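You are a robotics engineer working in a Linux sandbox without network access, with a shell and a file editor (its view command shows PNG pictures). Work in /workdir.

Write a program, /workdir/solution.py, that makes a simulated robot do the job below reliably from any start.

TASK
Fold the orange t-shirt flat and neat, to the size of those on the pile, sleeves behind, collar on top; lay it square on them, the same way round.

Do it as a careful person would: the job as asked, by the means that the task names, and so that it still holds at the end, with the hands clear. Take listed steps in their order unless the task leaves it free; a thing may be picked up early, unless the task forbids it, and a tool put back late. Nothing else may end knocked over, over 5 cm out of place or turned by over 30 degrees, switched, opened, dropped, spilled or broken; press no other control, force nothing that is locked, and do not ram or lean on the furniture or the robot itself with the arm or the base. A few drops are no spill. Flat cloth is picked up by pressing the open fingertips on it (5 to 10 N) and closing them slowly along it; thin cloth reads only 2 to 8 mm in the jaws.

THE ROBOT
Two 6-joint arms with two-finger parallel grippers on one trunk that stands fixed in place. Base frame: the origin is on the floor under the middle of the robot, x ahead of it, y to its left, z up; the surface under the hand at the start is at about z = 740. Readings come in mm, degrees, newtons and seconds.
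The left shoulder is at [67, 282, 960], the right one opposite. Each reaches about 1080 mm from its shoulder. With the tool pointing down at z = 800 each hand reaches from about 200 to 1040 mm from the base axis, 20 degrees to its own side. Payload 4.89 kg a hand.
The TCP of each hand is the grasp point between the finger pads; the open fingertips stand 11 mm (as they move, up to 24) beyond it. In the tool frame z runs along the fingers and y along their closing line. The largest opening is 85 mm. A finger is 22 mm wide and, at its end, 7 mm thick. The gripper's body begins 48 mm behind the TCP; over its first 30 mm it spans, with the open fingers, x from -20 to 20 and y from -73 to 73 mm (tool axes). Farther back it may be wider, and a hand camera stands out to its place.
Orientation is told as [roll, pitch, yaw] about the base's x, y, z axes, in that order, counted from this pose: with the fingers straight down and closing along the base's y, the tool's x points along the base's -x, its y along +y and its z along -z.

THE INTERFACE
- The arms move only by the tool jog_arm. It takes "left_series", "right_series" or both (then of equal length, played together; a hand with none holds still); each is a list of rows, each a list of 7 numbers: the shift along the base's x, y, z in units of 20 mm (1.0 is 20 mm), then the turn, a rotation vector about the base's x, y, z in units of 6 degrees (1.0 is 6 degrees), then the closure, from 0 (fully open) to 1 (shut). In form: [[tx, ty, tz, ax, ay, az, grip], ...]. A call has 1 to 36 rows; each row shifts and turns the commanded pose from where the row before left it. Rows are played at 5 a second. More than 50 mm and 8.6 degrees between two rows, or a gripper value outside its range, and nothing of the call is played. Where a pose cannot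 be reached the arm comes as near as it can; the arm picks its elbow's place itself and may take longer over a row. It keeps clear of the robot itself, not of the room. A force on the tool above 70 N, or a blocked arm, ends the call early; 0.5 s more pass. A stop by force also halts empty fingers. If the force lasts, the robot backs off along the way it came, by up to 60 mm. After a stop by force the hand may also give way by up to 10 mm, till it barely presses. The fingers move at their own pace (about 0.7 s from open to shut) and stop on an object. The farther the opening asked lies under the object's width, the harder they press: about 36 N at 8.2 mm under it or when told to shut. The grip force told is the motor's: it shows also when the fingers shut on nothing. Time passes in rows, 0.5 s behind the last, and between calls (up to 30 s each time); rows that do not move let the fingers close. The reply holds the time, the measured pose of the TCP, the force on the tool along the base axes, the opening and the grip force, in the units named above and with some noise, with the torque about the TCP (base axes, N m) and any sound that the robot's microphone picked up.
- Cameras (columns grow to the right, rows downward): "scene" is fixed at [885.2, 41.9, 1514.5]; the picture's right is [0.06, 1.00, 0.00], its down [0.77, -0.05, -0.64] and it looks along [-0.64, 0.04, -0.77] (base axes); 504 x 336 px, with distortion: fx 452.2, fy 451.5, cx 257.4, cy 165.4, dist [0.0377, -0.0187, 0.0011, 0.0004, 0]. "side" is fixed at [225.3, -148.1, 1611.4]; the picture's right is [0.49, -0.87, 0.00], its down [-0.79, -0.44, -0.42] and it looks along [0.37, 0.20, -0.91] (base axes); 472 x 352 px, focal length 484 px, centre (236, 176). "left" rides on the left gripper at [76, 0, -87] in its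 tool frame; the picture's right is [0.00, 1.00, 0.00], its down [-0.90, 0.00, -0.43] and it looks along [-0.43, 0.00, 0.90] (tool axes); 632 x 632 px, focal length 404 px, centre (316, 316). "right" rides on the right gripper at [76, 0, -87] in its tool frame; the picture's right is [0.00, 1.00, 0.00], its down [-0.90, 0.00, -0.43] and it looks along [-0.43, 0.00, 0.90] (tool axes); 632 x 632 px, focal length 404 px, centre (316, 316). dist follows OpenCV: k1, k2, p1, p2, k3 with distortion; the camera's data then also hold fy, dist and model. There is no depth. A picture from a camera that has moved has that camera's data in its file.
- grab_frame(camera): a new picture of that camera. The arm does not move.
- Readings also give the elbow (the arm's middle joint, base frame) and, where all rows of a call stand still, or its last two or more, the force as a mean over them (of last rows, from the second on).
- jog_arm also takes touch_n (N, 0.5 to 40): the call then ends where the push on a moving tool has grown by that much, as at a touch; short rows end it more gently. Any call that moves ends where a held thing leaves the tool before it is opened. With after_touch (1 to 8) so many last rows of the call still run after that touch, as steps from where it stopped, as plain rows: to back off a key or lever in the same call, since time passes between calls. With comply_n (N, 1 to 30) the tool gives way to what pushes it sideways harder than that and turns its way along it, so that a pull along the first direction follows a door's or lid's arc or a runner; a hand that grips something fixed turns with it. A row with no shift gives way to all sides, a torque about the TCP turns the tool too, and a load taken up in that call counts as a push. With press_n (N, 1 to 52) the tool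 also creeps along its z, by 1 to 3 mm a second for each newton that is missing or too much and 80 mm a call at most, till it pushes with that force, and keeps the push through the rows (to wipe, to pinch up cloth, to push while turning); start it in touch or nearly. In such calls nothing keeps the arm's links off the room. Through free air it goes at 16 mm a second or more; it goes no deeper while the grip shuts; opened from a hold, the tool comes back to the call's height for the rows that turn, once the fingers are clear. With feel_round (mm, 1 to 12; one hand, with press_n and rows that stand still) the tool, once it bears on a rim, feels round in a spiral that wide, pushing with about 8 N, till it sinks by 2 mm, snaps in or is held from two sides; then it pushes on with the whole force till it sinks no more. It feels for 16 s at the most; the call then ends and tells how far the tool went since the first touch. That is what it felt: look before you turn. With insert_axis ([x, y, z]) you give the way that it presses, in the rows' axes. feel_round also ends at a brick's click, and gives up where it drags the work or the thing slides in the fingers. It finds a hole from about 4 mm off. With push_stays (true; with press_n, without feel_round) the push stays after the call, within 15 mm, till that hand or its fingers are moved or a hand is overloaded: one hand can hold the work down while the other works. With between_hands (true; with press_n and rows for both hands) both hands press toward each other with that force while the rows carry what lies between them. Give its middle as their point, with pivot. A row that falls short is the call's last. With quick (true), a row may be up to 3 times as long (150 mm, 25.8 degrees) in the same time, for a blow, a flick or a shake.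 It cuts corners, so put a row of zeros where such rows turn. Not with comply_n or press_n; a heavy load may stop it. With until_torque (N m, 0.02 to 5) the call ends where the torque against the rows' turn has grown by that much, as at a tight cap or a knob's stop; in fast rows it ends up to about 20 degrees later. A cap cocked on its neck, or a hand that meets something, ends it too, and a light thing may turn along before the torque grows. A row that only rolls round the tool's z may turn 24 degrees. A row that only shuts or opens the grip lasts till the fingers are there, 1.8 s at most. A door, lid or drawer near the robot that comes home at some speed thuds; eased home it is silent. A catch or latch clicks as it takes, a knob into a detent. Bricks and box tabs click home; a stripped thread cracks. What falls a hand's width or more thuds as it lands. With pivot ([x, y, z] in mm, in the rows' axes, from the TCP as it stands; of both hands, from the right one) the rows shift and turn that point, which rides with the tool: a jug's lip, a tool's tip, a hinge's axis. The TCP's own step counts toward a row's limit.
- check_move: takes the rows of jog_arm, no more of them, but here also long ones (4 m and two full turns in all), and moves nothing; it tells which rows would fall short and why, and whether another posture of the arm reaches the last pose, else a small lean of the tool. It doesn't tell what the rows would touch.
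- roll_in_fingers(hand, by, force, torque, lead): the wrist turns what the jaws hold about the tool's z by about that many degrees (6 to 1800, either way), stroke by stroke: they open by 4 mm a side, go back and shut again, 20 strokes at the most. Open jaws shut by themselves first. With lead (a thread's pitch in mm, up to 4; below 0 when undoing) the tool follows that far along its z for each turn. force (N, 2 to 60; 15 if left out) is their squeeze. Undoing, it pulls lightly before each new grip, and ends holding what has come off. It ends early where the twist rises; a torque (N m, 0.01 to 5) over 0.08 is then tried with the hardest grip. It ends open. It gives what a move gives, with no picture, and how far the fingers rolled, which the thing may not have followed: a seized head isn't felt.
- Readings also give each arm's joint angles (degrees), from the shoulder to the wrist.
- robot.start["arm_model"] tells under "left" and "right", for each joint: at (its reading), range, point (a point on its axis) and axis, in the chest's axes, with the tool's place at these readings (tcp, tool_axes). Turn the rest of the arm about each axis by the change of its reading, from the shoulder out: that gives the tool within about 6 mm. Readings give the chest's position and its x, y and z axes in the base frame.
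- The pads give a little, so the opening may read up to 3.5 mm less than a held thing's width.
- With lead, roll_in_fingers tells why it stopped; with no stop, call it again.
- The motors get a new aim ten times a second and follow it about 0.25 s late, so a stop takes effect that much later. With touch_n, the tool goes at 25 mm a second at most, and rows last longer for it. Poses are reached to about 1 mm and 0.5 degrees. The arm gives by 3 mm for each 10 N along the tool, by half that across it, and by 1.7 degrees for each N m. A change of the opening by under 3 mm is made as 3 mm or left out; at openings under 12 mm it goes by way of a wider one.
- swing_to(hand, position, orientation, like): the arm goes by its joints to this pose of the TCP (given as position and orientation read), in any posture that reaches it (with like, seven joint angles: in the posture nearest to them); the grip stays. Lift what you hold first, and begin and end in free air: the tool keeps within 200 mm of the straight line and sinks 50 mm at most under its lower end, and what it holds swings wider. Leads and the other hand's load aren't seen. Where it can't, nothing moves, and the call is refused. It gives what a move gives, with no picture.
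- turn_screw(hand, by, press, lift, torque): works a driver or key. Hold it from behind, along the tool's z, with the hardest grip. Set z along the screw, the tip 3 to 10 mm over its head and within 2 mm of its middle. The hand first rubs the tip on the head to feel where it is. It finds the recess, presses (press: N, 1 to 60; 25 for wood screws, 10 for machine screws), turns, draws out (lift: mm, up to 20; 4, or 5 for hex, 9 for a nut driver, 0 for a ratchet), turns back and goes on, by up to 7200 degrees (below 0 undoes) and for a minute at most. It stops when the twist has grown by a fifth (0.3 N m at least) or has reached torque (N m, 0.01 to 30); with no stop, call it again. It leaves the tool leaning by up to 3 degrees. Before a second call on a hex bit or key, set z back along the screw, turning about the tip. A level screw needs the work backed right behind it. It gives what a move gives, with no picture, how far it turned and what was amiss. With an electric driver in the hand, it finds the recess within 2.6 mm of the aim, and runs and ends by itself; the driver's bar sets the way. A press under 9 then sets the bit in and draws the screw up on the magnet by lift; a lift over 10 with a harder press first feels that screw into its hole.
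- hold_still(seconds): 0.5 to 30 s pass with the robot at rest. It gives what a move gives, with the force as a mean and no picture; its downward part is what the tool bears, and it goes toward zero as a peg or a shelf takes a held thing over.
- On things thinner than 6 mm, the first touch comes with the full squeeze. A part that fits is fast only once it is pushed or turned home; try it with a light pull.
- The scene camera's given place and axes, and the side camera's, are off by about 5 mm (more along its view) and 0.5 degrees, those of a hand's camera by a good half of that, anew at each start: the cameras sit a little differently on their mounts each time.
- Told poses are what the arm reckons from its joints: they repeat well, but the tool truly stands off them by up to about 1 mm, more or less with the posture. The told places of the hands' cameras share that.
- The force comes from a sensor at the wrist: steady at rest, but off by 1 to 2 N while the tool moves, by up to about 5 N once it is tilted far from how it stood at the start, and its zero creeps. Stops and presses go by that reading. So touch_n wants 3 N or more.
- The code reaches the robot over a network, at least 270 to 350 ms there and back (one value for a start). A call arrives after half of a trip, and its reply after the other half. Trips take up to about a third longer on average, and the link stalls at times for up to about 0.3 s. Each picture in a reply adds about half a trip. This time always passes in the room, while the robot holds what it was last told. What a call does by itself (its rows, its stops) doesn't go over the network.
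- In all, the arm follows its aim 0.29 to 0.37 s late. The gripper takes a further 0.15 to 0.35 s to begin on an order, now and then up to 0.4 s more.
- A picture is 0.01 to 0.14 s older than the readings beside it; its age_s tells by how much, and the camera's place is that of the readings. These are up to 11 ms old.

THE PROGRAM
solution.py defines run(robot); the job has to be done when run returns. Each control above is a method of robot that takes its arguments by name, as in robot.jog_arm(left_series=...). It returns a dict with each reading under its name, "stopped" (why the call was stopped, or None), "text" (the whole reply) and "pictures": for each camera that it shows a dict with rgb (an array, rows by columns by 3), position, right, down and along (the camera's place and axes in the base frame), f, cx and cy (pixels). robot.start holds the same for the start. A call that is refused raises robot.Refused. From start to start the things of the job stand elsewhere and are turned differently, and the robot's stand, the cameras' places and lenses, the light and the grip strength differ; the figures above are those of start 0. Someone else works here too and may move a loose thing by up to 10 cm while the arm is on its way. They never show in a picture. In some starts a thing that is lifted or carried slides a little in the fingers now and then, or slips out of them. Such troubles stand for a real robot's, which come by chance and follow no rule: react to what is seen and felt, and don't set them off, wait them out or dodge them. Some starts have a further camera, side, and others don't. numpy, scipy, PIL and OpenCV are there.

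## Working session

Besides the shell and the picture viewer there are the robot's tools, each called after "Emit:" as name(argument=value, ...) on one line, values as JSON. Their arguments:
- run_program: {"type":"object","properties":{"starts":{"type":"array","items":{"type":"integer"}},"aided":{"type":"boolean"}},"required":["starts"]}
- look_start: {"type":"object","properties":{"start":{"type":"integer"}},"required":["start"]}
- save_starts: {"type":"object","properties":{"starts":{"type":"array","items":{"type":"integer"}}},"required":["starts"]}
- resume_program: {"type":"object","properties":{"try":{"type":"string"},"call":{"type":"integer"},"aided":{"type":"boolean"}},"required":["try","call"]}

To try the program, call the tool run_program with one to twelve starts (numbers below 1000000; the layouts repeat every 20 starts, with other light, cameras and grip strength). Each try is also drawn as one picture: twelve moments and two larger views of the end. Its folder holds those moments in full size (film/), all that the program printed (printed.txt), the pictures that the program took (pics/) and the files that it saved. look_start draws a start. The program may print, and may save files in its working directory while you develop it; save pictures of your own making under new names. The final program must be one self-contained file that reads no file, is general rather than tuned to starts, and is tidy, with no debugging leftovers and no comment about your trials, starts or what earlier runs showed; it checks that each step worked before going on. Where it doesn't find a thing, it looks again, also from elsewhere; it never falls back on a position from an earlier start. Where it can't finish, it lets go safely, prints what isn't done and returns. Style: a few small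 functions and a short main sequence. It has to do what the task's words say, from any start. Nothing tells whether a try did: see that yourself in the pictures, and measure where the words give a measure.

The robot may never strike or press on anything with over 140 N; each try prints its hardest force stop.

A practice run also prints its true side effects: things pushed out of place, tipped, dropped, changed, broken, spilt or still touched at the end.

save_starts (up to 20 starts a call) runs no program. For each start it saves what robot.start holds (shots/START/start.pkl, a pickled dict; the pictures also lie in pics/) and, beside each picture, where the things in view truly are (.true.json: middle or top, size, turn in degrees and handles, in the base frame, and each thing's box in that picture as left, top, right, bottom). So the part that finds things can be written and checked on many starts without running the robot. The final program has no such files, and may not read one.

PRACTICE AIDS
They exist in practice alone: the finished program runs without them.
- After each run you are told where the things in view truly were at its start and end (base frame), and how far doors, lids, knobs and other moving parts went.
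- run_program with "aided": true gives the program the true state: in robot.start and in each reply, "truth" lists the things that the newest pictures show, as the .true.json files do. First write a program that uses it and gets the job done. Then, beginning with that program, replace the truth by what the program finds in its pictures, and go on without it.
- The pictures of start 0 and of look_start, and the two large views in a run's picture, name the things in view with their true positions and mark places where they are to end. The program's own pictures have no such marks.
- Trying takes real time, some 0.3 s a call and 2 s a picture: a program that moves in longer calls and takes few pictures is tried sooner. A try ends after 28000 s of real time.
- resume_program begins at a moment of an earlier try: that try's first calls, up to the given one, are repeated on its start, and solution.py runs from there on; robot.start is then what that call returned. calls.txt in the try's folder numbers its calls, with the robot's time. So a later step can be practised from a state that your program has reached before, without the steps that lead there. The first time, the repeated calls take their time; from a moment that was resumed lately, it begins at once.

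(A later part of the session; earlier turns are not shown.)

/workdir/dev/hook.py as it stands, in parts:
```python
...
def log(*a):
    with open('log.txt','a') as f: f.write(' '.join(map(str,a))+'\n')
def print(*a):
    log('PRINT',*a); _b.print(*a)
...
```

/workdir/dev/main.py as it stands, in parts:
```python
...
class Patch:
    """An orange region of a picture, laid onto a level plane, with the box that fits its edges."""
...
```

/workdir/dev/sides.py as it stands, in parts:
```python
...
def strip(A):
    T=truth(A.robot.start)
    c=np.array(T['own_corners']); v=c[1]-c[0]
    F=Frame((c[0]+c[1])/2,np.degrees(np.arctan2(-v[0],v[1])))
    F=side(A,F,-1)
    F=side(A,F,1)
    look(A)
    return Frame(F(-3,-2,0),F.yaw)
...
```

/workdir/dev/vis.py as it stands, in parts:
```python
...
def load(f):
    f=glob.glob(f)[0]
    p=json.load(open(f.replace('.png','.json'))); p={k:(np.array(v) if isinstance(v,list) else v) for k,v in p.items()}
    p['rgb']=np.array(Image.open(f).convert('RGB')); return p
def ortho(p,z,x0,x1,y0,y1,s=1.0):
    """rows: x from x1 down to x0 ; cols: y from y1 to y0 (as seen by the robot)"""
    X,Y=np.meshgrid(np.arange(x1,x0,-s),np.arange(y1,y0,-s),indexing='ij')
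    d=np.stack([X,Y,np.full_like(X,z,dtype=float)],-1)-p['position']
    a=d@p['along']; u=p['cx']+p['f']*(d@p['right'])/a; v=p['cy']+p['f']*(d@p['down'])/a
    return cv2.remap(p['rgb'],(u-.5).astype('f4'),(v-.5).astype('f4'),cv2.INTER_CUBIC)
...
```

```bash
cd /workdir && python3 dev/fin.py 015 1 0.5; ls runs runs/015*; cat runs/015*/log.txt | cut -c1-220; echo; cat runs/012_start22/log.txt | cut -c1-220
```

```text
015_start22 size 254 x 230 edges beyond pile: fold -7 collar 16 right 2 left 12
runs:
002_start1
003_start0
004_start0
004_start2
004_start3
004_start4
005_start0
005_start2
005_start3
005_start4
005_start6
005_start7
005_start8
005_start9
006_start8
007_start8
008_start8
009_start8
010_start20
010_start21
010_start22
010_start24
010_start25
010_start26
010_start31
010_start32
010_start33
010_start34
011_start20
011_start22
011_start24
011_start25
012_start21
012_start22
012_start24
012_start25
013_start22
014_start22
015_start22

runs/015_start22:
calls.txt
film
film.png
log.txt
pics
printed.txt
solution.py
1 park t=258.3 r=1 l (450 260 990) (0 0 0) F(-0 -0 -0) w85.1 g0 | r (450 -260 990) (0 0 0) F(0 -1 0) w85.1 g0 
2 look/find t=262.4 r=6 l (427 361 1099) (-0 11 -90) F(0 -0 -1) w85.1 g0 
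3 look/find pic left truth c (594 28 750) top 771.0 own (582 155 748) (504 100 750) (627 83 750) (538 30 747) neck (537 144 742)
4 park/look t=267.4 r=11 l (450 261 990) (0 0 -0) F(-1 0 -0) w85.1 g0 | r (450 -260 991) (0 0 -0) F(-0 -0 0) w85.1 g0 
5 look/find t=271.5 r=15 l (584 -20 1100) (0 11 -90) F(-1 -0 -1) w85.1 g0 
6 look/find pic left truth c (594 28 750) top 771.0 own (582 155 748) (504 100 750) (627 83 750) (538 30 747) neck (537 144 742)
7 park/look t=277.3 r=22 l (450 260 990) (-0 -0 -0) F(-1 0 -0) w85.1 g0 | r (450 -260 989) (0 -0 -0) F(-0 -1 0) w85.1 g0 
8 approach/lay4 t=284.6 r=36 l (602 165 767) (7 0 -150) F(-2 0 1) w60.5 g0 | r (465 86 767) (-7 -5 31) F(1 -0 1) w60.5 g0 
9 lay4 t=291.6 r=136 l (613 146 771) (18 0 -150) F(-3 1 10) w7.6 g23 | r (476 69 770) (-18 -5 32) F(1 2 9) w8.5 g26 
10 lay4 t=293.1 r=163 l (613 146 771) (18 0 -150) F(-3 1 10) w7.6 g23 | r (476 69 770) (-18 -5 32) F(1 2 10) w8.5 g27 
GRIP 7.6 8.5
11 pic/lay4 pic left truth c (594 28 750) top 773.0 own (595 135 767) (511 86 764) (627 84 749) (538 32 748) neck (550 118 755)
12 pic/lay4 pic right truth c (594 28 750) top 773.0 own (595 135 767) (511 86 764) (627 84 749) (538 32 748) neck (550 118 755)
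13 lay4 t=296.1 r=215 l (629 117 874) (9 -0 -150) F(-2 0 -0) w7.2 g21 | r (493 37 875) (-9 -4 31) F(0 0 -0) w7.6 g24 
GRIP 7.2 7.6
14 pic/lay4 pic left truth c (593 30 783) top 876.0 own (610 106 870) (528 55 866) (625 86 793) (535 33 787) neck (566 89 857)
15 pic/lay4 pic right truth c (593 30 783) top 875.0 own (610 106 870) (528 55 866) (625 86 793) (535 33 787) neck (566 89 857)
16 lay4 t=299.6 r=252 l (692 8 1048) (0 0 -150) F(-2 0 -1) w7.2 g21 | r (556 -71 1048) (0 -5 30) F(0 -0 -1) w7.6 g24 
GRIP 7.2 7.6
17 pic/lay4 pic left truth c (630 -33 931) top 1051.0 own (674 -2 1046) (591 -52 1040) (673 1 960) (583 -50 954) neck (629 -17 1033)
18 pic/lay4 pic right truth c (629 -31 930) top 1051.0 own (674 -2 1046) (591 -52 1040) (673 2 960) (583 -49 954) neck (629 -17 1033)
19 lay4 t=307.3 r=330 l (492 494 826) (-0 16 -88) F(1 -0 2) w6.8 g19 | r (497 338 826) (0 -16 92) F(-0 -0 2) w6.8 g22 
20 pic/lay4 pic left truth c (421 429 793) top 834.0 own (492 473 816) (495 380 824) (453 477 795) (425 390 797) neck (483 430 809)
21 pic/lay4 pic right truth c (421 429 793) top 834.0 own (492 473 816) (495 380 824) (453 477 795) (425 390 797) neck (483 430 809)
22 let_go/lay4 t=311.7 r=377 l (572 497 875) (-0 16 -88) F(0 0 -1) w25.6 g0 | r (577 341 874) (0 -16 92) F(-1 -0 -0) w25.9 g0 
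23 park/let_go t=318.5 r=387 l (450 260 989) (-0 0 -0) F(-2 0 -0) w85.1 g0 | r (450 -259 990) (0 -0 0) F(0 -0 0) w85.1 g0 
24 look/find t=322.6 r=391 l (428 363 1101) (0 11 -90) F(-0 0 -1) w85.1 g0 
25 look/find pic left truth c (428 429 792) top 812.0 own (549 475 789) (544 381 799) (456 478 796) (426 390 796) neck (549 432 789)
26 park/look t=327.6 r=396 l (450 260 991) (0 -0 0) F(-2 0 -0) w85.1 g0 | r (450 -259 990) (0 0 -0) F(0 -1 0) w85.1 g0 
LAID [14.1  5. ] -1.75 254 x 222 True
27 views t=333.0 r=400 r (437 203 875) (0 -36 90) F(-2 -1 0) w85.1 g0 
28 views pic right truth c (428 429 792) top 812.0 own (549 475 789) (544 381 799) (456 478 796) (426 390 796) neck (549 432 789)
29 park/views t=339.8 r=406 l (450 260 990) (0 0 -0) F(-2 -0 -1) w85.1 g0 | r (451 -260 990) (-0 -0 0) F(0 -0 0) w85.1 g0 

1 park t=2.9 r=2 l (450 260 990) (-0 -0 0) F(-1 0 0) w85.1 g0 | r (450 -260 990) (0 -0 0) F(0 -0 0) w85.1 g0 
2 look/search t=6.6 r=4 l (493 -0 1287) (0 5 0) F(-1 0 0) w85.1 g0 
3 look/search pic left truth c (514 40 742) top 747.0 own (264 -155 742) (245 209 743) (626 321 743) (655 -227 743) neck (738 52 742)
4 park/look t=10.9 r=7 l (450 260 990) (-0 0 0) F(-1 1 0) w85.1 g0 | r (450 -260 990) (0 0 0) F(0 -0 0) w85.1 g0 
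5 look/find t=14.7 r=10 l (469 38 1287) (0 5 -0) F(-1 -0 0) w85.1 g0 
6 look/find pic left truth c (514 40 742) top 747.0 own (264 -155 742) (245 209 743) (626 321 743) (655 -227 743) neck (738 52 742)
7 park/look t=18.7 r=14 l (450 260 990) (-0 0 -0) F(-0 0 0) w85.1 g0 | r (449 -260 990) (0 0 0) F(0 -1 0) w85.1 g0 
8 look/find t=25.0 r=18 l (521 30 1286) (0 5 -177) F(-1 0 -0) w85.1 g0 
9 look/find pic left truth c (514 40 742) top 747.0 own (264 -155 742) (245 209 743) (626 321 743) (655 -227 743) neck (738 52 742)
10 park/look t=33.4 r=25 l (450 260 990) (-0 -0 0) F(-1 0 1) w85.1 g0 | r (450 -260 990) (0 -0 0) F(0 -0 0) w85.1 g0 
11 look/find t=36.7 r=28 l (468 149 1286) (0 5 0) F(-1 1 -0) w85.1 g0 
12 look/find pic left truth c (514 40 742) top 747.0 own (264 -155 742) (245 209 743) (626 321 743) (655 -227 743) neck (738 52 742)
13 park/look t=40.3 r=31 l (450 260 990) (-0 0 0) F(-1 -0 0) w85.1 g0 | r (450 -260 990) (0 0 0) F(0 -0 0) w85.1 g0 
14 look/find t=44.0 r=34 l (469 -1 1287) (0 5 0) F(-1 0 0) w85.1 g0 
15 look/find pic left truth c (514 40 742) top 747.0 own (264 -155 742) (245 209 743) (626 321 743) (655 -227 743) neck (738 52 742)
16 park/look t=48.2 r=38 l (450 260 989) (-0 0 0) F(-1 0 0) w85.1 g0 | r (450 -259 990) (0 0 0) F(0 -1 0) w85.1 g0 
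17 look/find t=51.9 r=41 l (468 39 1288) (0 5 -0) F(-1 1 0) w85.1 g0 
18 look/find pic left truth c (514 40 742) top 747.0 own (264 -155 742) (245 209 743) (626 321 743) (655 -227 743) neck (738 52 742)
19 park/look t=56.1 r=45 l (450 260 990) (0 0 -0) F(-0 0 -0) w85.1 g0 | r (451 -261 990) (0 0 0) F(-0 -0 0) w85.1 g0 
20 look/search t=59.7 r=48 l (493 0 1286) (0 5 0) F(-2 1 -0) w85.1 g0 
21 look/search pic left truth c (514 40 742) top 747.0 own (264 -155 742) (245 209 743) (626 321 743) (655 -227 743) neck (738 52 742)
22 park/look t=64.0 r=51 l (450 260 990) (-0 0 0) F(-1 -0 -0) w85.1 g0 | r (450 -259 990) (0 0 0) F(-0 -0 0) w85.1 g0 
23 look/search t=67.2 r=54 l (493 250 1287) (-0 5 -0) F(-1 0 0) w85.1 g0 
24 look/search pic left truth c (514 40 742) top 747.0 own (264 -155 742) (245 209 743) (626 321 743) (655 -227 743) neck (738 52 742)
25 park/look t=71.1 r=58 l (450 260 990) (0 0 0) F(-0 0 -0) w85.1 g0 | r (450 -260 990) (0 0 0) F(-0 0 0) w85.1 g0 
26 look/find t=75.4 r=61 l (430 344 1101) (-0 11 -90) F(-0 0 -0) w85.1 g0 
27 look/find pic left truth c (514 40 742) top 747.0 own (264 -155 742) (245 209 743) (626 321 743) (655 -227 743) neck (738 52 742)
28 park/look t=80.4 r=65 l (450 260 990) (0 0 0) F(-2 1 0) w85.1 g0 | r (450 -260 990) (0 0 0) F(0 -0 0) w85.1 g0 
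29 look/find t=84.5 r=68 l (369 364 1100) (-0 11 -90) F(-1 0 0) w85.1 g0 
30 look/find pic left truth c (514 40 742) top 747.0 own (264 -155 742) (245 209 743) (626 321 743) (655 -227 743) neck (738 52 742)
31 park/look t=89.5 r=73 l (450 260 990) (0 -0 -0) F(-1 1 1) w85.1 g0 | r (450 -260 990) (0 0 0) F(-0 -0 0) w85.1 g0 
32 look/find t=93.6 r=76 l (487 363 1099) (-0 11 -90) F(-0 -0 -0) w85.1 g0 
33 look/find pic left truth c (514 40 742) top 747.0 own (264 -155 742) (245 209 743) (626 321 743) (655 -227 743) neck (738 52 742)
34 park/look t=98.6 r=80 l (450 260 990) (0 0 0) F(-1 0 -0) w85.1 g0 | r (450 -260 990) (0 -0 0) F(-0 -1 0) w85.1 g0 
35 look/find t=102.7 r=83 l (428 363 1100) (-0 11 -90) F(-0 0 -0) w85.1 g0 
36 look/find pic left truth c (514 40 742) top 747.0 own (264 -155 742) (245 209 743) (626 321 743) (655 -227 743) neck (738 52 742)
37 park/look t=107.8 r=87 l (450 260 990) (0 -0 -0) F(-2 0 -0) w85.1 g0 | r (450 -260 990) (-0 0 0) F(0 -0 0) w85.1 g0 
PILE [428.1 420.  740. ] 1.9 240 x 216 top 772.9
38 look/find t=111.6 r=90 l (476 40 1286) (0 5 0) F(-1 1 -1) w85.1 g0 
39 look/find pic left truth c (514 40 742) top 747.0 own (264 -155 742) (245 209 743) (626 321 743) (655 -227 743) neck (738 52 742)
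40 park/look t=115.7 r=94 l (450 261 989) (-0 -0 0) F(-1 0 -0) w85.1 g0 | r (450 -260 990) (0 -0 0) F(-0 -0 0) w85.1 g0 
41 approach/pinch t=120.8 r=109 l (636 -220 770) (-0 0 3) F(-1 1 0) w38.9 g0 | r (285 -142 769) (0 0 3) F(0 -1 0) w39.2 g0 
42 pinch/fold_over t=125.6 r=180 l (636 -220 766) (0 0 3) F(-2 2 6) w3.2 g30 | r (285 -141 767) (0 0 3) F(1 0 5) w3.6 g30 
43 carry/fold_over t=129.6 r=315 l (620 36 775) (0 0 4) F(-1 1 2) w3.2 g30 | r (280 -62 775) (-0 0 3) F(0 -0 1) w3.6 g29 
44 let_go/fold_over t=132.9 r=380 l (616 94 824) (0 0 4) F(-1 0 0) w25.9 g0 | r (277 -4 825) (-0 -0 3) F(0 -0 -0) w26.5 g0 
45 park/let_go t=136.8 r=383 l (451 260 991) (-0 -0 -0) F(-0 1 0) w84.8 g0 | r (451 -260 991) (0 0 0) F(-0 -0 0) w85.1 g0 
46 look/find t=140.4 r=386 l (476 39 1286) (0 6 -0) F(-1 1 0) w84.8 g0 
47 look/find pic left truth c (512 52 744) top 760.0 own (260 -40 758) (247 193 742) (628 302 742) (631 76 753) neck (736 31 742)
48 park/look t=144.4 r=390 l (450 260 990) (-0 0 0) F(-1 0 0) w84.8 g0 | r (450 -260 989) (0 0 -0) F(-0 -0 -0) w85.1 g0 
SIDE right (497 105 740) 3.25 500 x 390 want 388
EXCESS -4.204309887962268
49 approach/pinch t=150.0 r=401 l (265 179 771) (0 -0 3) F(-2 1 1) w38.9 g0 | r (609 294 770) (0 0 3) F(-0 -1 1) w39.2 g0 
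50 pinch/fold_over t=162.9 r=539 l (264 178 766) (0 -1 4) F(-0 -0 6) w6.8 g3 | r (609 293 767) (-0 0 3) F(-0 -1 6) w3.2 g30 
51 carry/fold_over t=166.9 r=568 l (270 87 776) (0 0 3) F(-0 0 1) w3.2 g30 | r (624 33 776) (-0 0 3) F(0 -0 1) w3.2 g30 
52 let_go/fold_over t=170.2 r=588 l (272 30 825) (0 0 3) F(-1 1 -1) w26.5 g0 | r (627 -24 825) (-0 0 4) F(0 -1 -0) w25.9 g0 
53 park/let_go t=174.7 r=590 l (451 260 990) (-0 0 0) F(-2 0 1) w85.1 g0 | r (450 -260 990) (0 0 -0) F(0 -1 -0) w85.1 g0 
54 look/find t=178.2 r=592 l (470 105 1287) (0 5 0) F(-0 1 -0) w85.1 g0 
55 look/find pic left truth c (513 30 746) top 762.0 own (259 -30 758) (261 51 756) (639 -17 756) (629 86 751) neck (736 40 742)
56 park/look t=182.0 r=595 l (451 260 989) (0 0 0) F(-0 0 0) w85.1 g0 | r (451 -260 990) (0 0 -0) F(0 -0 0) w85.1 g0 
SIDE left (503 28 740) 3.0 499 x 217 want 216
57 approach/pinch t=187.4 r=599 l (268 94 774) (-0 0 -87) F(-1 0 1) w47.2 g0 | r (275 -62 774) (-0 0 93) F(0 -0 0) w47.2 g0 
58 pinch/fold_over t=200.7 r=673 l (269 94 768) (0 -0 -87) F(-0 0 6) w7.6 g3 | r (275 -62 768) (-1 0 93) F(-1 0 6) w4.3 g18 
59 carry/fold_over t=205.4 r=699 l (659 115 785) (-0 0 -87) F(-2 0 0) w3.6 g27 | r (669 -41 786) (0 0 93) F(0 -0 1) w4.0 g30 
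60 let_go/fold_over t=208.4 r=714 l (716 118 836) (-0 0 -87) F(-1 0 -0) w25.6 g0 | r (727 -38 835) (0 0 93) F(0 -0 -0) w25.9 g0 
61 park/let_go t=213.7 r=716 l (450 259 990) (-0 -0 -0) F(-1 0 0) w85.1 g0 | r (449 -260 990) (0 0 0) F(0 -1 -0) w84.8 g0 
62 look/find t=217.3 r=718 l (476 28 1286) (0 5 -0) F(-1 1 -0) w85.1 g0 
63 look/find pic left truth c (591 32 751) top 780.0 own (711 -12 748) (696 79 749) (626 -22 750) (617 82 749) neck (721 33 742)
64 park/look t=221.3 r=721 l (450 259 991) (0 0 0) F(-2 0 0) w85.1 g0 | r (450 -260 991) (-0 -0 -0) F(-0 -1 0) w84.8 g0 
CROSS (608 34 740) 3.75 260 x 219 want 250
65 look/find t=225.4 r=723 l (608 -24 1100) (-0 11 -90) F(-1 1 0) w85.1 g0 
66 look/find pic left truth c (591 32 751) top 780.0 own (711 -12 748) (696 79 749) (626 -22 750) (617 82 749) neck (721 33 742)
67 park/look t=231.2 r=726 l (450 260 990) (-0 0 0) F(-1 0 -1) w85.1 g0 | r (450 -260 990) (-0 0 -0) F(-0 -1 0) w84.8 g0 
PACK (606 31 740) 3.75 263 x 218
68 approach/slide t=235.7 r=731 l (668 103 778) (-0 -0 -56) F(-1 -1 1) w40.3 g0 | r (521 -43 778) (0 0 -56) F(0 -0 1) w39.6 g0 
69 slide/turn_round t=237.1 r=739 l (668 103 776) (0 -0 -56) F(-0 -0 1) w40.3 g0 | r (521 -42 776) (0 0 -56) F(0 -1 2) w39.6 g0 
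70 slide/turn_round t=242.2 r=775 l (495 61 771) (0 -0 62) F(-0 2 5) w40.3 g0 | r (694 -1 772) (0 0 62) F(-0 -2 4) w40.0 g1 
71 park/slide t=246.8 r=785 l (450 260 988) (-0 -0 0) F(-1 1 0) w85.1 g0 | r (449 -260 988) (0 -0 -0) F(0 -0 0) w85.1 g0 
72 look/find t=250.9 r=787 l (606 -27 1100) (0 11 -90) F(-0 0 -0) w85.1 g0 
73 look/find pic left truth c (594 28 750) top 771.0 own (582 155 748) (504 100 750) (627 83 750) (538 30 747) neck (537 144 742)
74 park/look t=256.7 r=790 l (450 260 990) (0 0 -0) F(0 1 0) w85.1 g0 | r (449 -260 990) (0 -0 -0) F(0 -1 0) w85.1 g0 
PACK (585 38 740) 119.94004578266106 261 x 222
75 look/find t=260.8 r=792 l (429 362 1101) (-0 11 -90) F(0 -0 -1) w85.1 g0 
76 look/find pic left truth c (594 28 750) top 771.0 own (582 155 748) (504 100 750) (627 83 750) (538 30 747) neck (537 144 742)
77 park/look t=265.8 r=794 l (450 260 990) (0 0 -0) F(-1 -0 -0) w85.1 g0 | r (450 -260 991) (0 0 0) F(0 -1 0) w85.1 g0 
78 approach/pinch t=273.0 r=800 l (608 153 773) (5 0 -150) F(-2 -0 0) w58.3 g0 | r (472 73 774) (-5 -8 31) F(0 -1 0) w58.3 g0 
79 pinch/lay_on_pile t=279.2 r=848 l (608 152 771) (5 0 -150) F(-1 0 6) w4.9 g30 | r (473 73 772) (-5 -8 31) F(2 -1 7) w8.8 g27 
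80 carry/lay_on_pile t=287.1 r=971 l (487 494 822) (-0 16 -88) F(0 0 0) w4.9 g30 | r (493 337 823) (0 -16 92) F(0 -0 3) w7.6 g23 
81 let_go/lay_on_pile t=290.4 r=1019 l (556 496 871) (-0 16 -88) F(-0 -0 -1) w25.6 g0 | r (562 339 871) (0 -16 92) F(-1 -0 -0) w25.6 g0 
82 park/let_go t=297.3 r=1028 l (451 260 990) (0 -0 0) F(-1 0 -0) w85.1 g0 | r (449 -260 990) (-0 0 0) F(1 -0 0) w85.1 g0 
83 look/find t=301.3 r=1031 l (428 361 1100) (0 11 -90) F(-1 -0 -0) w85.1 g0 
84 look/find pic left truth c (415 399 799) top 862.0 own (540 487 799) (537 391 803) (441 475 803) (440 373 795) neck (455 320 804)
85 park/look t=306.3 r=1037 l (451 260 990) (-0 0 -0) F(-1 -0 -0) w85.1 g0 | r (450 -260 990) (0 -0 -0) F(0 -1 0) w85.1 g0 
LAID [-4.7 -6.4] 6.0 267 x 228 False
```

View /workdir/start0/pics/000_scene.png

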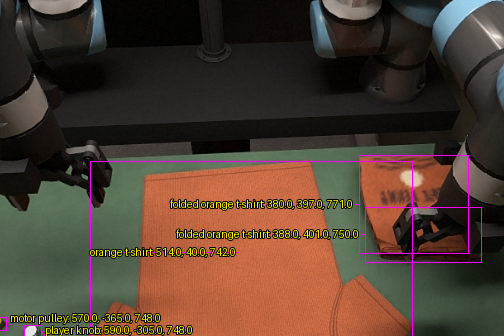

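View /workdir/pics/m.png

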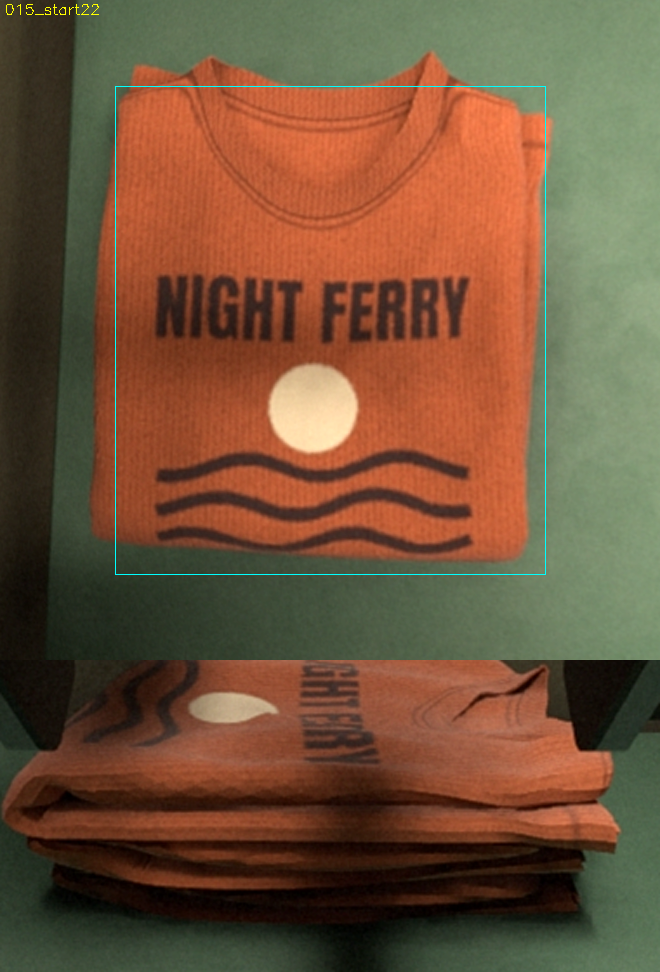

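```bash
cd /workdir && cat runs/015*/printed.txt; python3 - <<'E'
import json,glob
for f in glob.glob('shots/2/pics/*.true.json')[:2]:
    for t in json.load(open(f))['things']:
        if 'shirt' in t['name']: print(t)
E
cat dev/vis.py; cat dev/kin.py
```

```text
{'name': 'orange t-shirt', 'centre': [514.0, 40.0, 742.0], 'corners': [[245.0, 209.0, 743.0], [264.0, -155.0, 742.0], [655.0, -227.0, 743.0], [626.0, 321.0, 743.0]], 'top_z': 747.0, 'own_corners': [[264.0, -155.0, 742.0], [245.0, 209.0, 743.0], [626.0, 321.0, 743.0], [655.0, -227.0, 743.0]], 'lies_open': 1.0, 'neck': [738.0, 52.0, 742.0], 'box': [129, 77, 378, 307]}
{'name': 'folded orange t-shirt', 'centre': [428.0, 422.0, 771.0], 'size': [215.0, 244.0, 21.0], 'yaw': -87.0, 'tilt': 0, 'foot_top_z': [761.0, 781.0], 'box': [25, 161, 127, 275]}
{'name': 'folded orange t-shirt', 'centre': [438.0, 428.0, 750.0], 'size': [215.0, 244.0, 21.0], 'yaw': -90.0, 'tilt': 0, 'foot_top_z': [738.0, 762.0]}
{'name': 'orange t-shirt', 'centre': [514.0, 40.0, 742.0], 'corners': [[245.0, 209.0, 743.0], [264.0, -155.0, 742.0], [655.0, -227.0, 743.0], [626.0, 321.0, 743.0]], 'top_z': 747.0, 'own_corners': [[264.0, -155.0, 742.0], [245.0, 209.0, 743.0], [626.0, 321.0, 743.0], [655.0, -227.0, 743.0]], 'lies_open': 1.0, 'neck': [738.0, 52.0, 742.0], 'box': [126, 189, 429, 338]}
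{'name': 'folded orange t-shirt', 'centre': [428.0, 422.0, 771.0], 'size': [215.0, 244.0, 21.0], 'yaw': -87.0, 'tilt': 0, 'foot_top_z': [761.0, 781.0], 'box': [136, 156, 238, 203]}
{'name': 'folded orange t-shirt', 'centre': [438.0, 428.0, 750.0], 'size': [215.0, 244.0, 21.0], 'yaw': -90.0, 'tilt': 0, 'foot_top_z': [738.0, 762.0], 'box': [142, 188, 238, 208]}
import json,glob,numpy as np,cv2
from PIL import Image
def load(f):
    f=glob.glob(f)[0]
    p=json.load(open(f.replace('.png','.json'))); p={k:(np.array(v) if isinstance(v,list) else v) for k,v in p.items()}
    p['rgb']=np.array(Image.open(f).convert('RGB')); return p
def ortho(p,z,x0,x1,y0,y1,s=1.0):
    """rows: x from x1 down to x0 ; cols: y from y1 to y0 (as seen by the robot)"""
    X,Y=np.meshgrid(np.arange(x1,x0,-s),np.arange(y1,y0,-s),indexing='ij')
    d=np.stack([X,Y,np.full_like(X,z,dtype=float)],-1)-p['position']
    a=d@p['along']; u=p['cx']+p['f']*(d@p['right'])/a; v=p['cy']+p['f']*(d@p['down'])/a
    return cv2.remap(p['rgb'],(u-.5).astype('f4'),(v-.5).astype('f4'),cv2.INTER_CUBIC)
def grid(im,x0,x1,y0,y1,s=1.0,g=50):
    im=im.copy(); o=im.copy()
    for x in range(int(np.ceil(x0/g))*g,int(x1),g):
        r=int((x1-x)/s); cv2.line(o,(0,r),(im.shape[1],r),(255,255,255),1)
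    for y in range(int(np.ceil(y0/g))*g,int(y1),g):
        c=int((y1-y)/s); cv2.line(o,(c,0),(c,im.shape[0]),(255,255,255),1)
    im=cv2.addWeighted(im,.8,o,.2,0)
    for x in range(int(np.ceil(x0/g))*g,int(x1),g): cv2.putText(im,str(x),(0,int((x1-x)/s)),0,.35,(255,255,0))
    for y in range(int(np.ceil(y0/g))*g,int(y1),g): cv2.putText(im,str(y),(int((y1-y)/s),10),0,.35,(255,255,0))
    return im
import pickle,numpy as np
from scipy.spatial.transform import Rotation as Rot
_S=pickle.load(open('/workdir/shots/0/start.pkl','rb'))['arm_model']
J=[0,1,3,4,5,6]
def fk(h,q):
    m=_S[h]; R=np.eye(3); t=np.zeros(3); pts=[]; ax=[]
    for j,a in zip(J,q):
        p=R@np.array(m['point'][j])+t; w=R@np.array(m['axis'][j]); w/=np.linalg.norm(w); pts.append(p+[0,0,960]); ax.append(w)
        Q=Rot.from_rotvec(w*np.radians(a-m['at'][j])).as_matrix(); R=Q@R; t=Q@(t-p)+p
    return np.array(pts),np.array(ax),R@np.array(m['tcp'])+t+[0,0,960],R
def q0(h): return np.array([_S[h]['at'][j] for j in J])
def ik(h,p,R,q):
    q=q.copy(); lim=np.array([_S[h]['range'][j] for j in J])
    for _ in range(200):
        pts,ax,tcp,Rc=fk(h,q)
        e=np.r_[p-tcp,200*(R*Rot.from_matrix(Rc).inv()).as_rotvec()]
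        n=np.linalg.norm(e)
        if n<.2: break
        Jm=np.vstack([np.cross(ax,tcp-pts).T,200*ax.T])
        q=np.clip(q+np.degrees(Jm.T@np.linalg.solve(Jm@Jm.T+100*np.eye(6),e*min(1,40/n))),lim[:,0],lim[:,1])
    return q,n
def caps(h,q):
    P,a,tcp,R=fk(h,q); inn=(P[1]-P[0])/138; up=R@[0,0,1]; w3=P[5]+100*up; f=(w3-P[4])/100
    ue=P[2]+131*inn
    return {'sh':(P[0],P[1]+10*inn,62),'upper':(P[1],ue,52),'elbow':(ue+10*inn,P[2]+5*inn,60),'fore':(P[2],P[3],40),'w1':(P[3]-20*inn,P[4],42),'w2':(P[4]-20*f,w3,42),'tool':(w3+20*up,tcp+100*up,42),
            'cam':(tcp+R@[-76,0,95],tcp+R@[-40,0,120],20),'fing':(tcp+R@[0,35,55],tcp+R@[0,-35,55],22)}
def spheres(h,q):
    N=[];C=[];Rr=[]
    for n,(a,b,r) in caps(h,q).items():
        k=int(np.linalg.norm(a-b)/15)+2
        for t in np.linspace(0,1,k): N.append(n);C.append(a+(b-a)*t);Rr.append(r)
    return N,np.array(C),np.array(Rr)
def report(poses,Q=None,tag='',show=True):
    Q=Q or {h:q0(h) for h in poses}; s=tag+' '; S={}; res={}
    for h,(p,R,*_) in poses.items():
        Q[h],e=ik(h,np.array(p,float),R,Q.get(h,q0(h))); S[h]=spheres(h,Q[h]); res[h]=e
        s+='%s %s%s '%(h[0],np.round(Q[h]).astype(int).tolist(),' SHORT %.0f'%e if e>1 else '')
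    if len(S)==2:
        (n1,c1,r1),(n2,c2,r2)=S['left'],S['right']
        D=np.linalg.norm(c1[:,None]-c2[None],axis=2)-r1[:,None]-r2; i,j=np.unravel_index(D.argmin(),D.shape)
        s+='gap %.0f %s/%s '%(D[i,j],n1[i],n2[j]); res['gap']=D[i,j]
    if 'left' in S:
        n1,c1,r1=S['left']; i=np.argmax(c1[:,1]+r1); s+='ymax %.0f %s'%(c1[i,1]+r1[i],n1[i]); res['ymax']=c1[i,1]+r1[i]
    if show: __builtins__['print'](s) if isinstance(__builtins__,dict) else __builtins__.print(s)
    return Q,res
```

```bash
cd /workdir && cat > dev/par.py <<'E'
import sys; sys.path.insert(0,'dev')
from vis import *
exec(open('dev/main.py').read())
ims=[]
for d in sorted(glob.glob('runs/011*')+glob.glob('runs/012*')):
    fs=[f for f in sorted(glob.glob(d+'/pics/*_left.png')) if '/000_' not in f]
    P=[load(f) for f in fs]
    for a,b in zip(P,P[1:]):
        if abs(b['position'][0]-a['position'][0]-120)<6 and a['position'][2]<1250:
            out=[]
            for p in (a,b):
                p['hand_turn']=None; p['free']=np.ones((632,632),bool)
                red, green, _ = cv2.split(cv2.GaussianBlur(p["rgb"].astype(np.float32), (3, 3), 0))
                orange = ((red > 1.4 * green) & (red > green + 20)).astype(np.uint8)
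                cs,_=cv2.findContours(orange, cv2.RETR_EXTERNAL, cv2.CHAIN_APPROX_NONE)
                q=[Patch(p,orange,c[:,0],740,0) for c in cs if cv2.contourArea(c)>1500]
                out.append([x for x in q if x.motif is not None][0])
            f,s=out; base=s.camera-f.camera
            k=(f.motif-s.motif)@base/(base@base); k2=(f.centre-s.centre)@base/(base@base)
            c=(f.centre+s.centre)/2
            sc=[]
            zs=np.arange(750,795,1.)
            for z in zs:
                A,B=[cv2.cvtColor(ortho(p,z,c[0]-70,c[0]+70,c[1]-70,c[1]+70),cv2.COLOR_RGB2GRAY).astype('f4') for p in (a,b)]
                sc.append(np.corrcoef(A.ravel(),B.ravel())[0,1])
            print(d,base.round(1),'motif %.1f centre %.1f corr %.0f (%.2f)'%(740+(f.camera[2]-740)*k/(1+k),740+(f.camera[2]-740)*k2/(1+k2),zs[np.argmax(sc)],max(sc)),(f.motif-s.motif).round(1), [l.strip() for l in open(d+'/log.txt') if l.startswith(('PILE','MOUNT','CAL'))])
            if '21' in d and '012' in d: ims=[a['rgb'],b['rgb']]
            break
Image.fromarray(np.hstack(ims)).save('pics/m.png')
E
python3 dev/par.py
```

```text
runs/011_start20 [121.    0.    0.2] motif 777.7 centre 769.0 corr 777 (0.93) [10.8  0.4  0. ] ['PILE [376.3 396.7 740. ] 0.2 239 x 215 top 773.4']
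runs/011_start22 [119.7  -0.8   1.2] motif 765.9 centre 756.5 corr 769 (0.94) [ 7.2 -0.3  0. ] ['PILE [428.2 420.4 740. ] 1.9 240 x 216 top 773.2']
runs/011_start24 [118.9  -0.3   1.5] motif 776.3 centre 768.2 corr 777 (0.93) [10.2  0.4  0. ] ['PILE [388.9 402.1 740. ] 10.9 240 x 216 top 772.8']
runs/011_start25 [ 1.19e+02 -1.00e-01 -4.00e-01] motif 1705.5 centre 1566.5 corr 750 (0.76) [-227.3 -314.2    0. ] ['PILE [407.9 360.2 740. ] -2.9 241 x 216 top 772.2']
runs/012_start21 [120.4  -2.1  -0.8] motif 764.3 centre 763.5 corr 773 (0.93) [ 6.7 -4.6  0. ] ['PILE [408.3 486.4 740. ] -1.1 244 x 218 top 765.6']
runs/012_start22 [118.4  -1.1  -0.4] motif 766.5 centre 758.0 corr 769 (0.94) [ 7.3 -1.1  0. ] ['PILE [428.1 420.  740. ] 1.9 240 x 216 top 772.9']
runs/012_start24 [119.7  -1.5   1.4] motif 775.4 centre 767.1 corr 776 (0.93) [10.   0.2  0. ] ['PILE [389.1 402.6 740. ] 10.9 241 x 216 top 771.6']
runs/012_start25 [ 1.199e+02 -8.000e-01 -1.000e-01] motif 773.3 centre 764.4 corr 773 (0.92) [9.4 0.1 0. ] ['PILE [407.7 359.8 740. ] -2.7 239 x 215 top 774.0']
```

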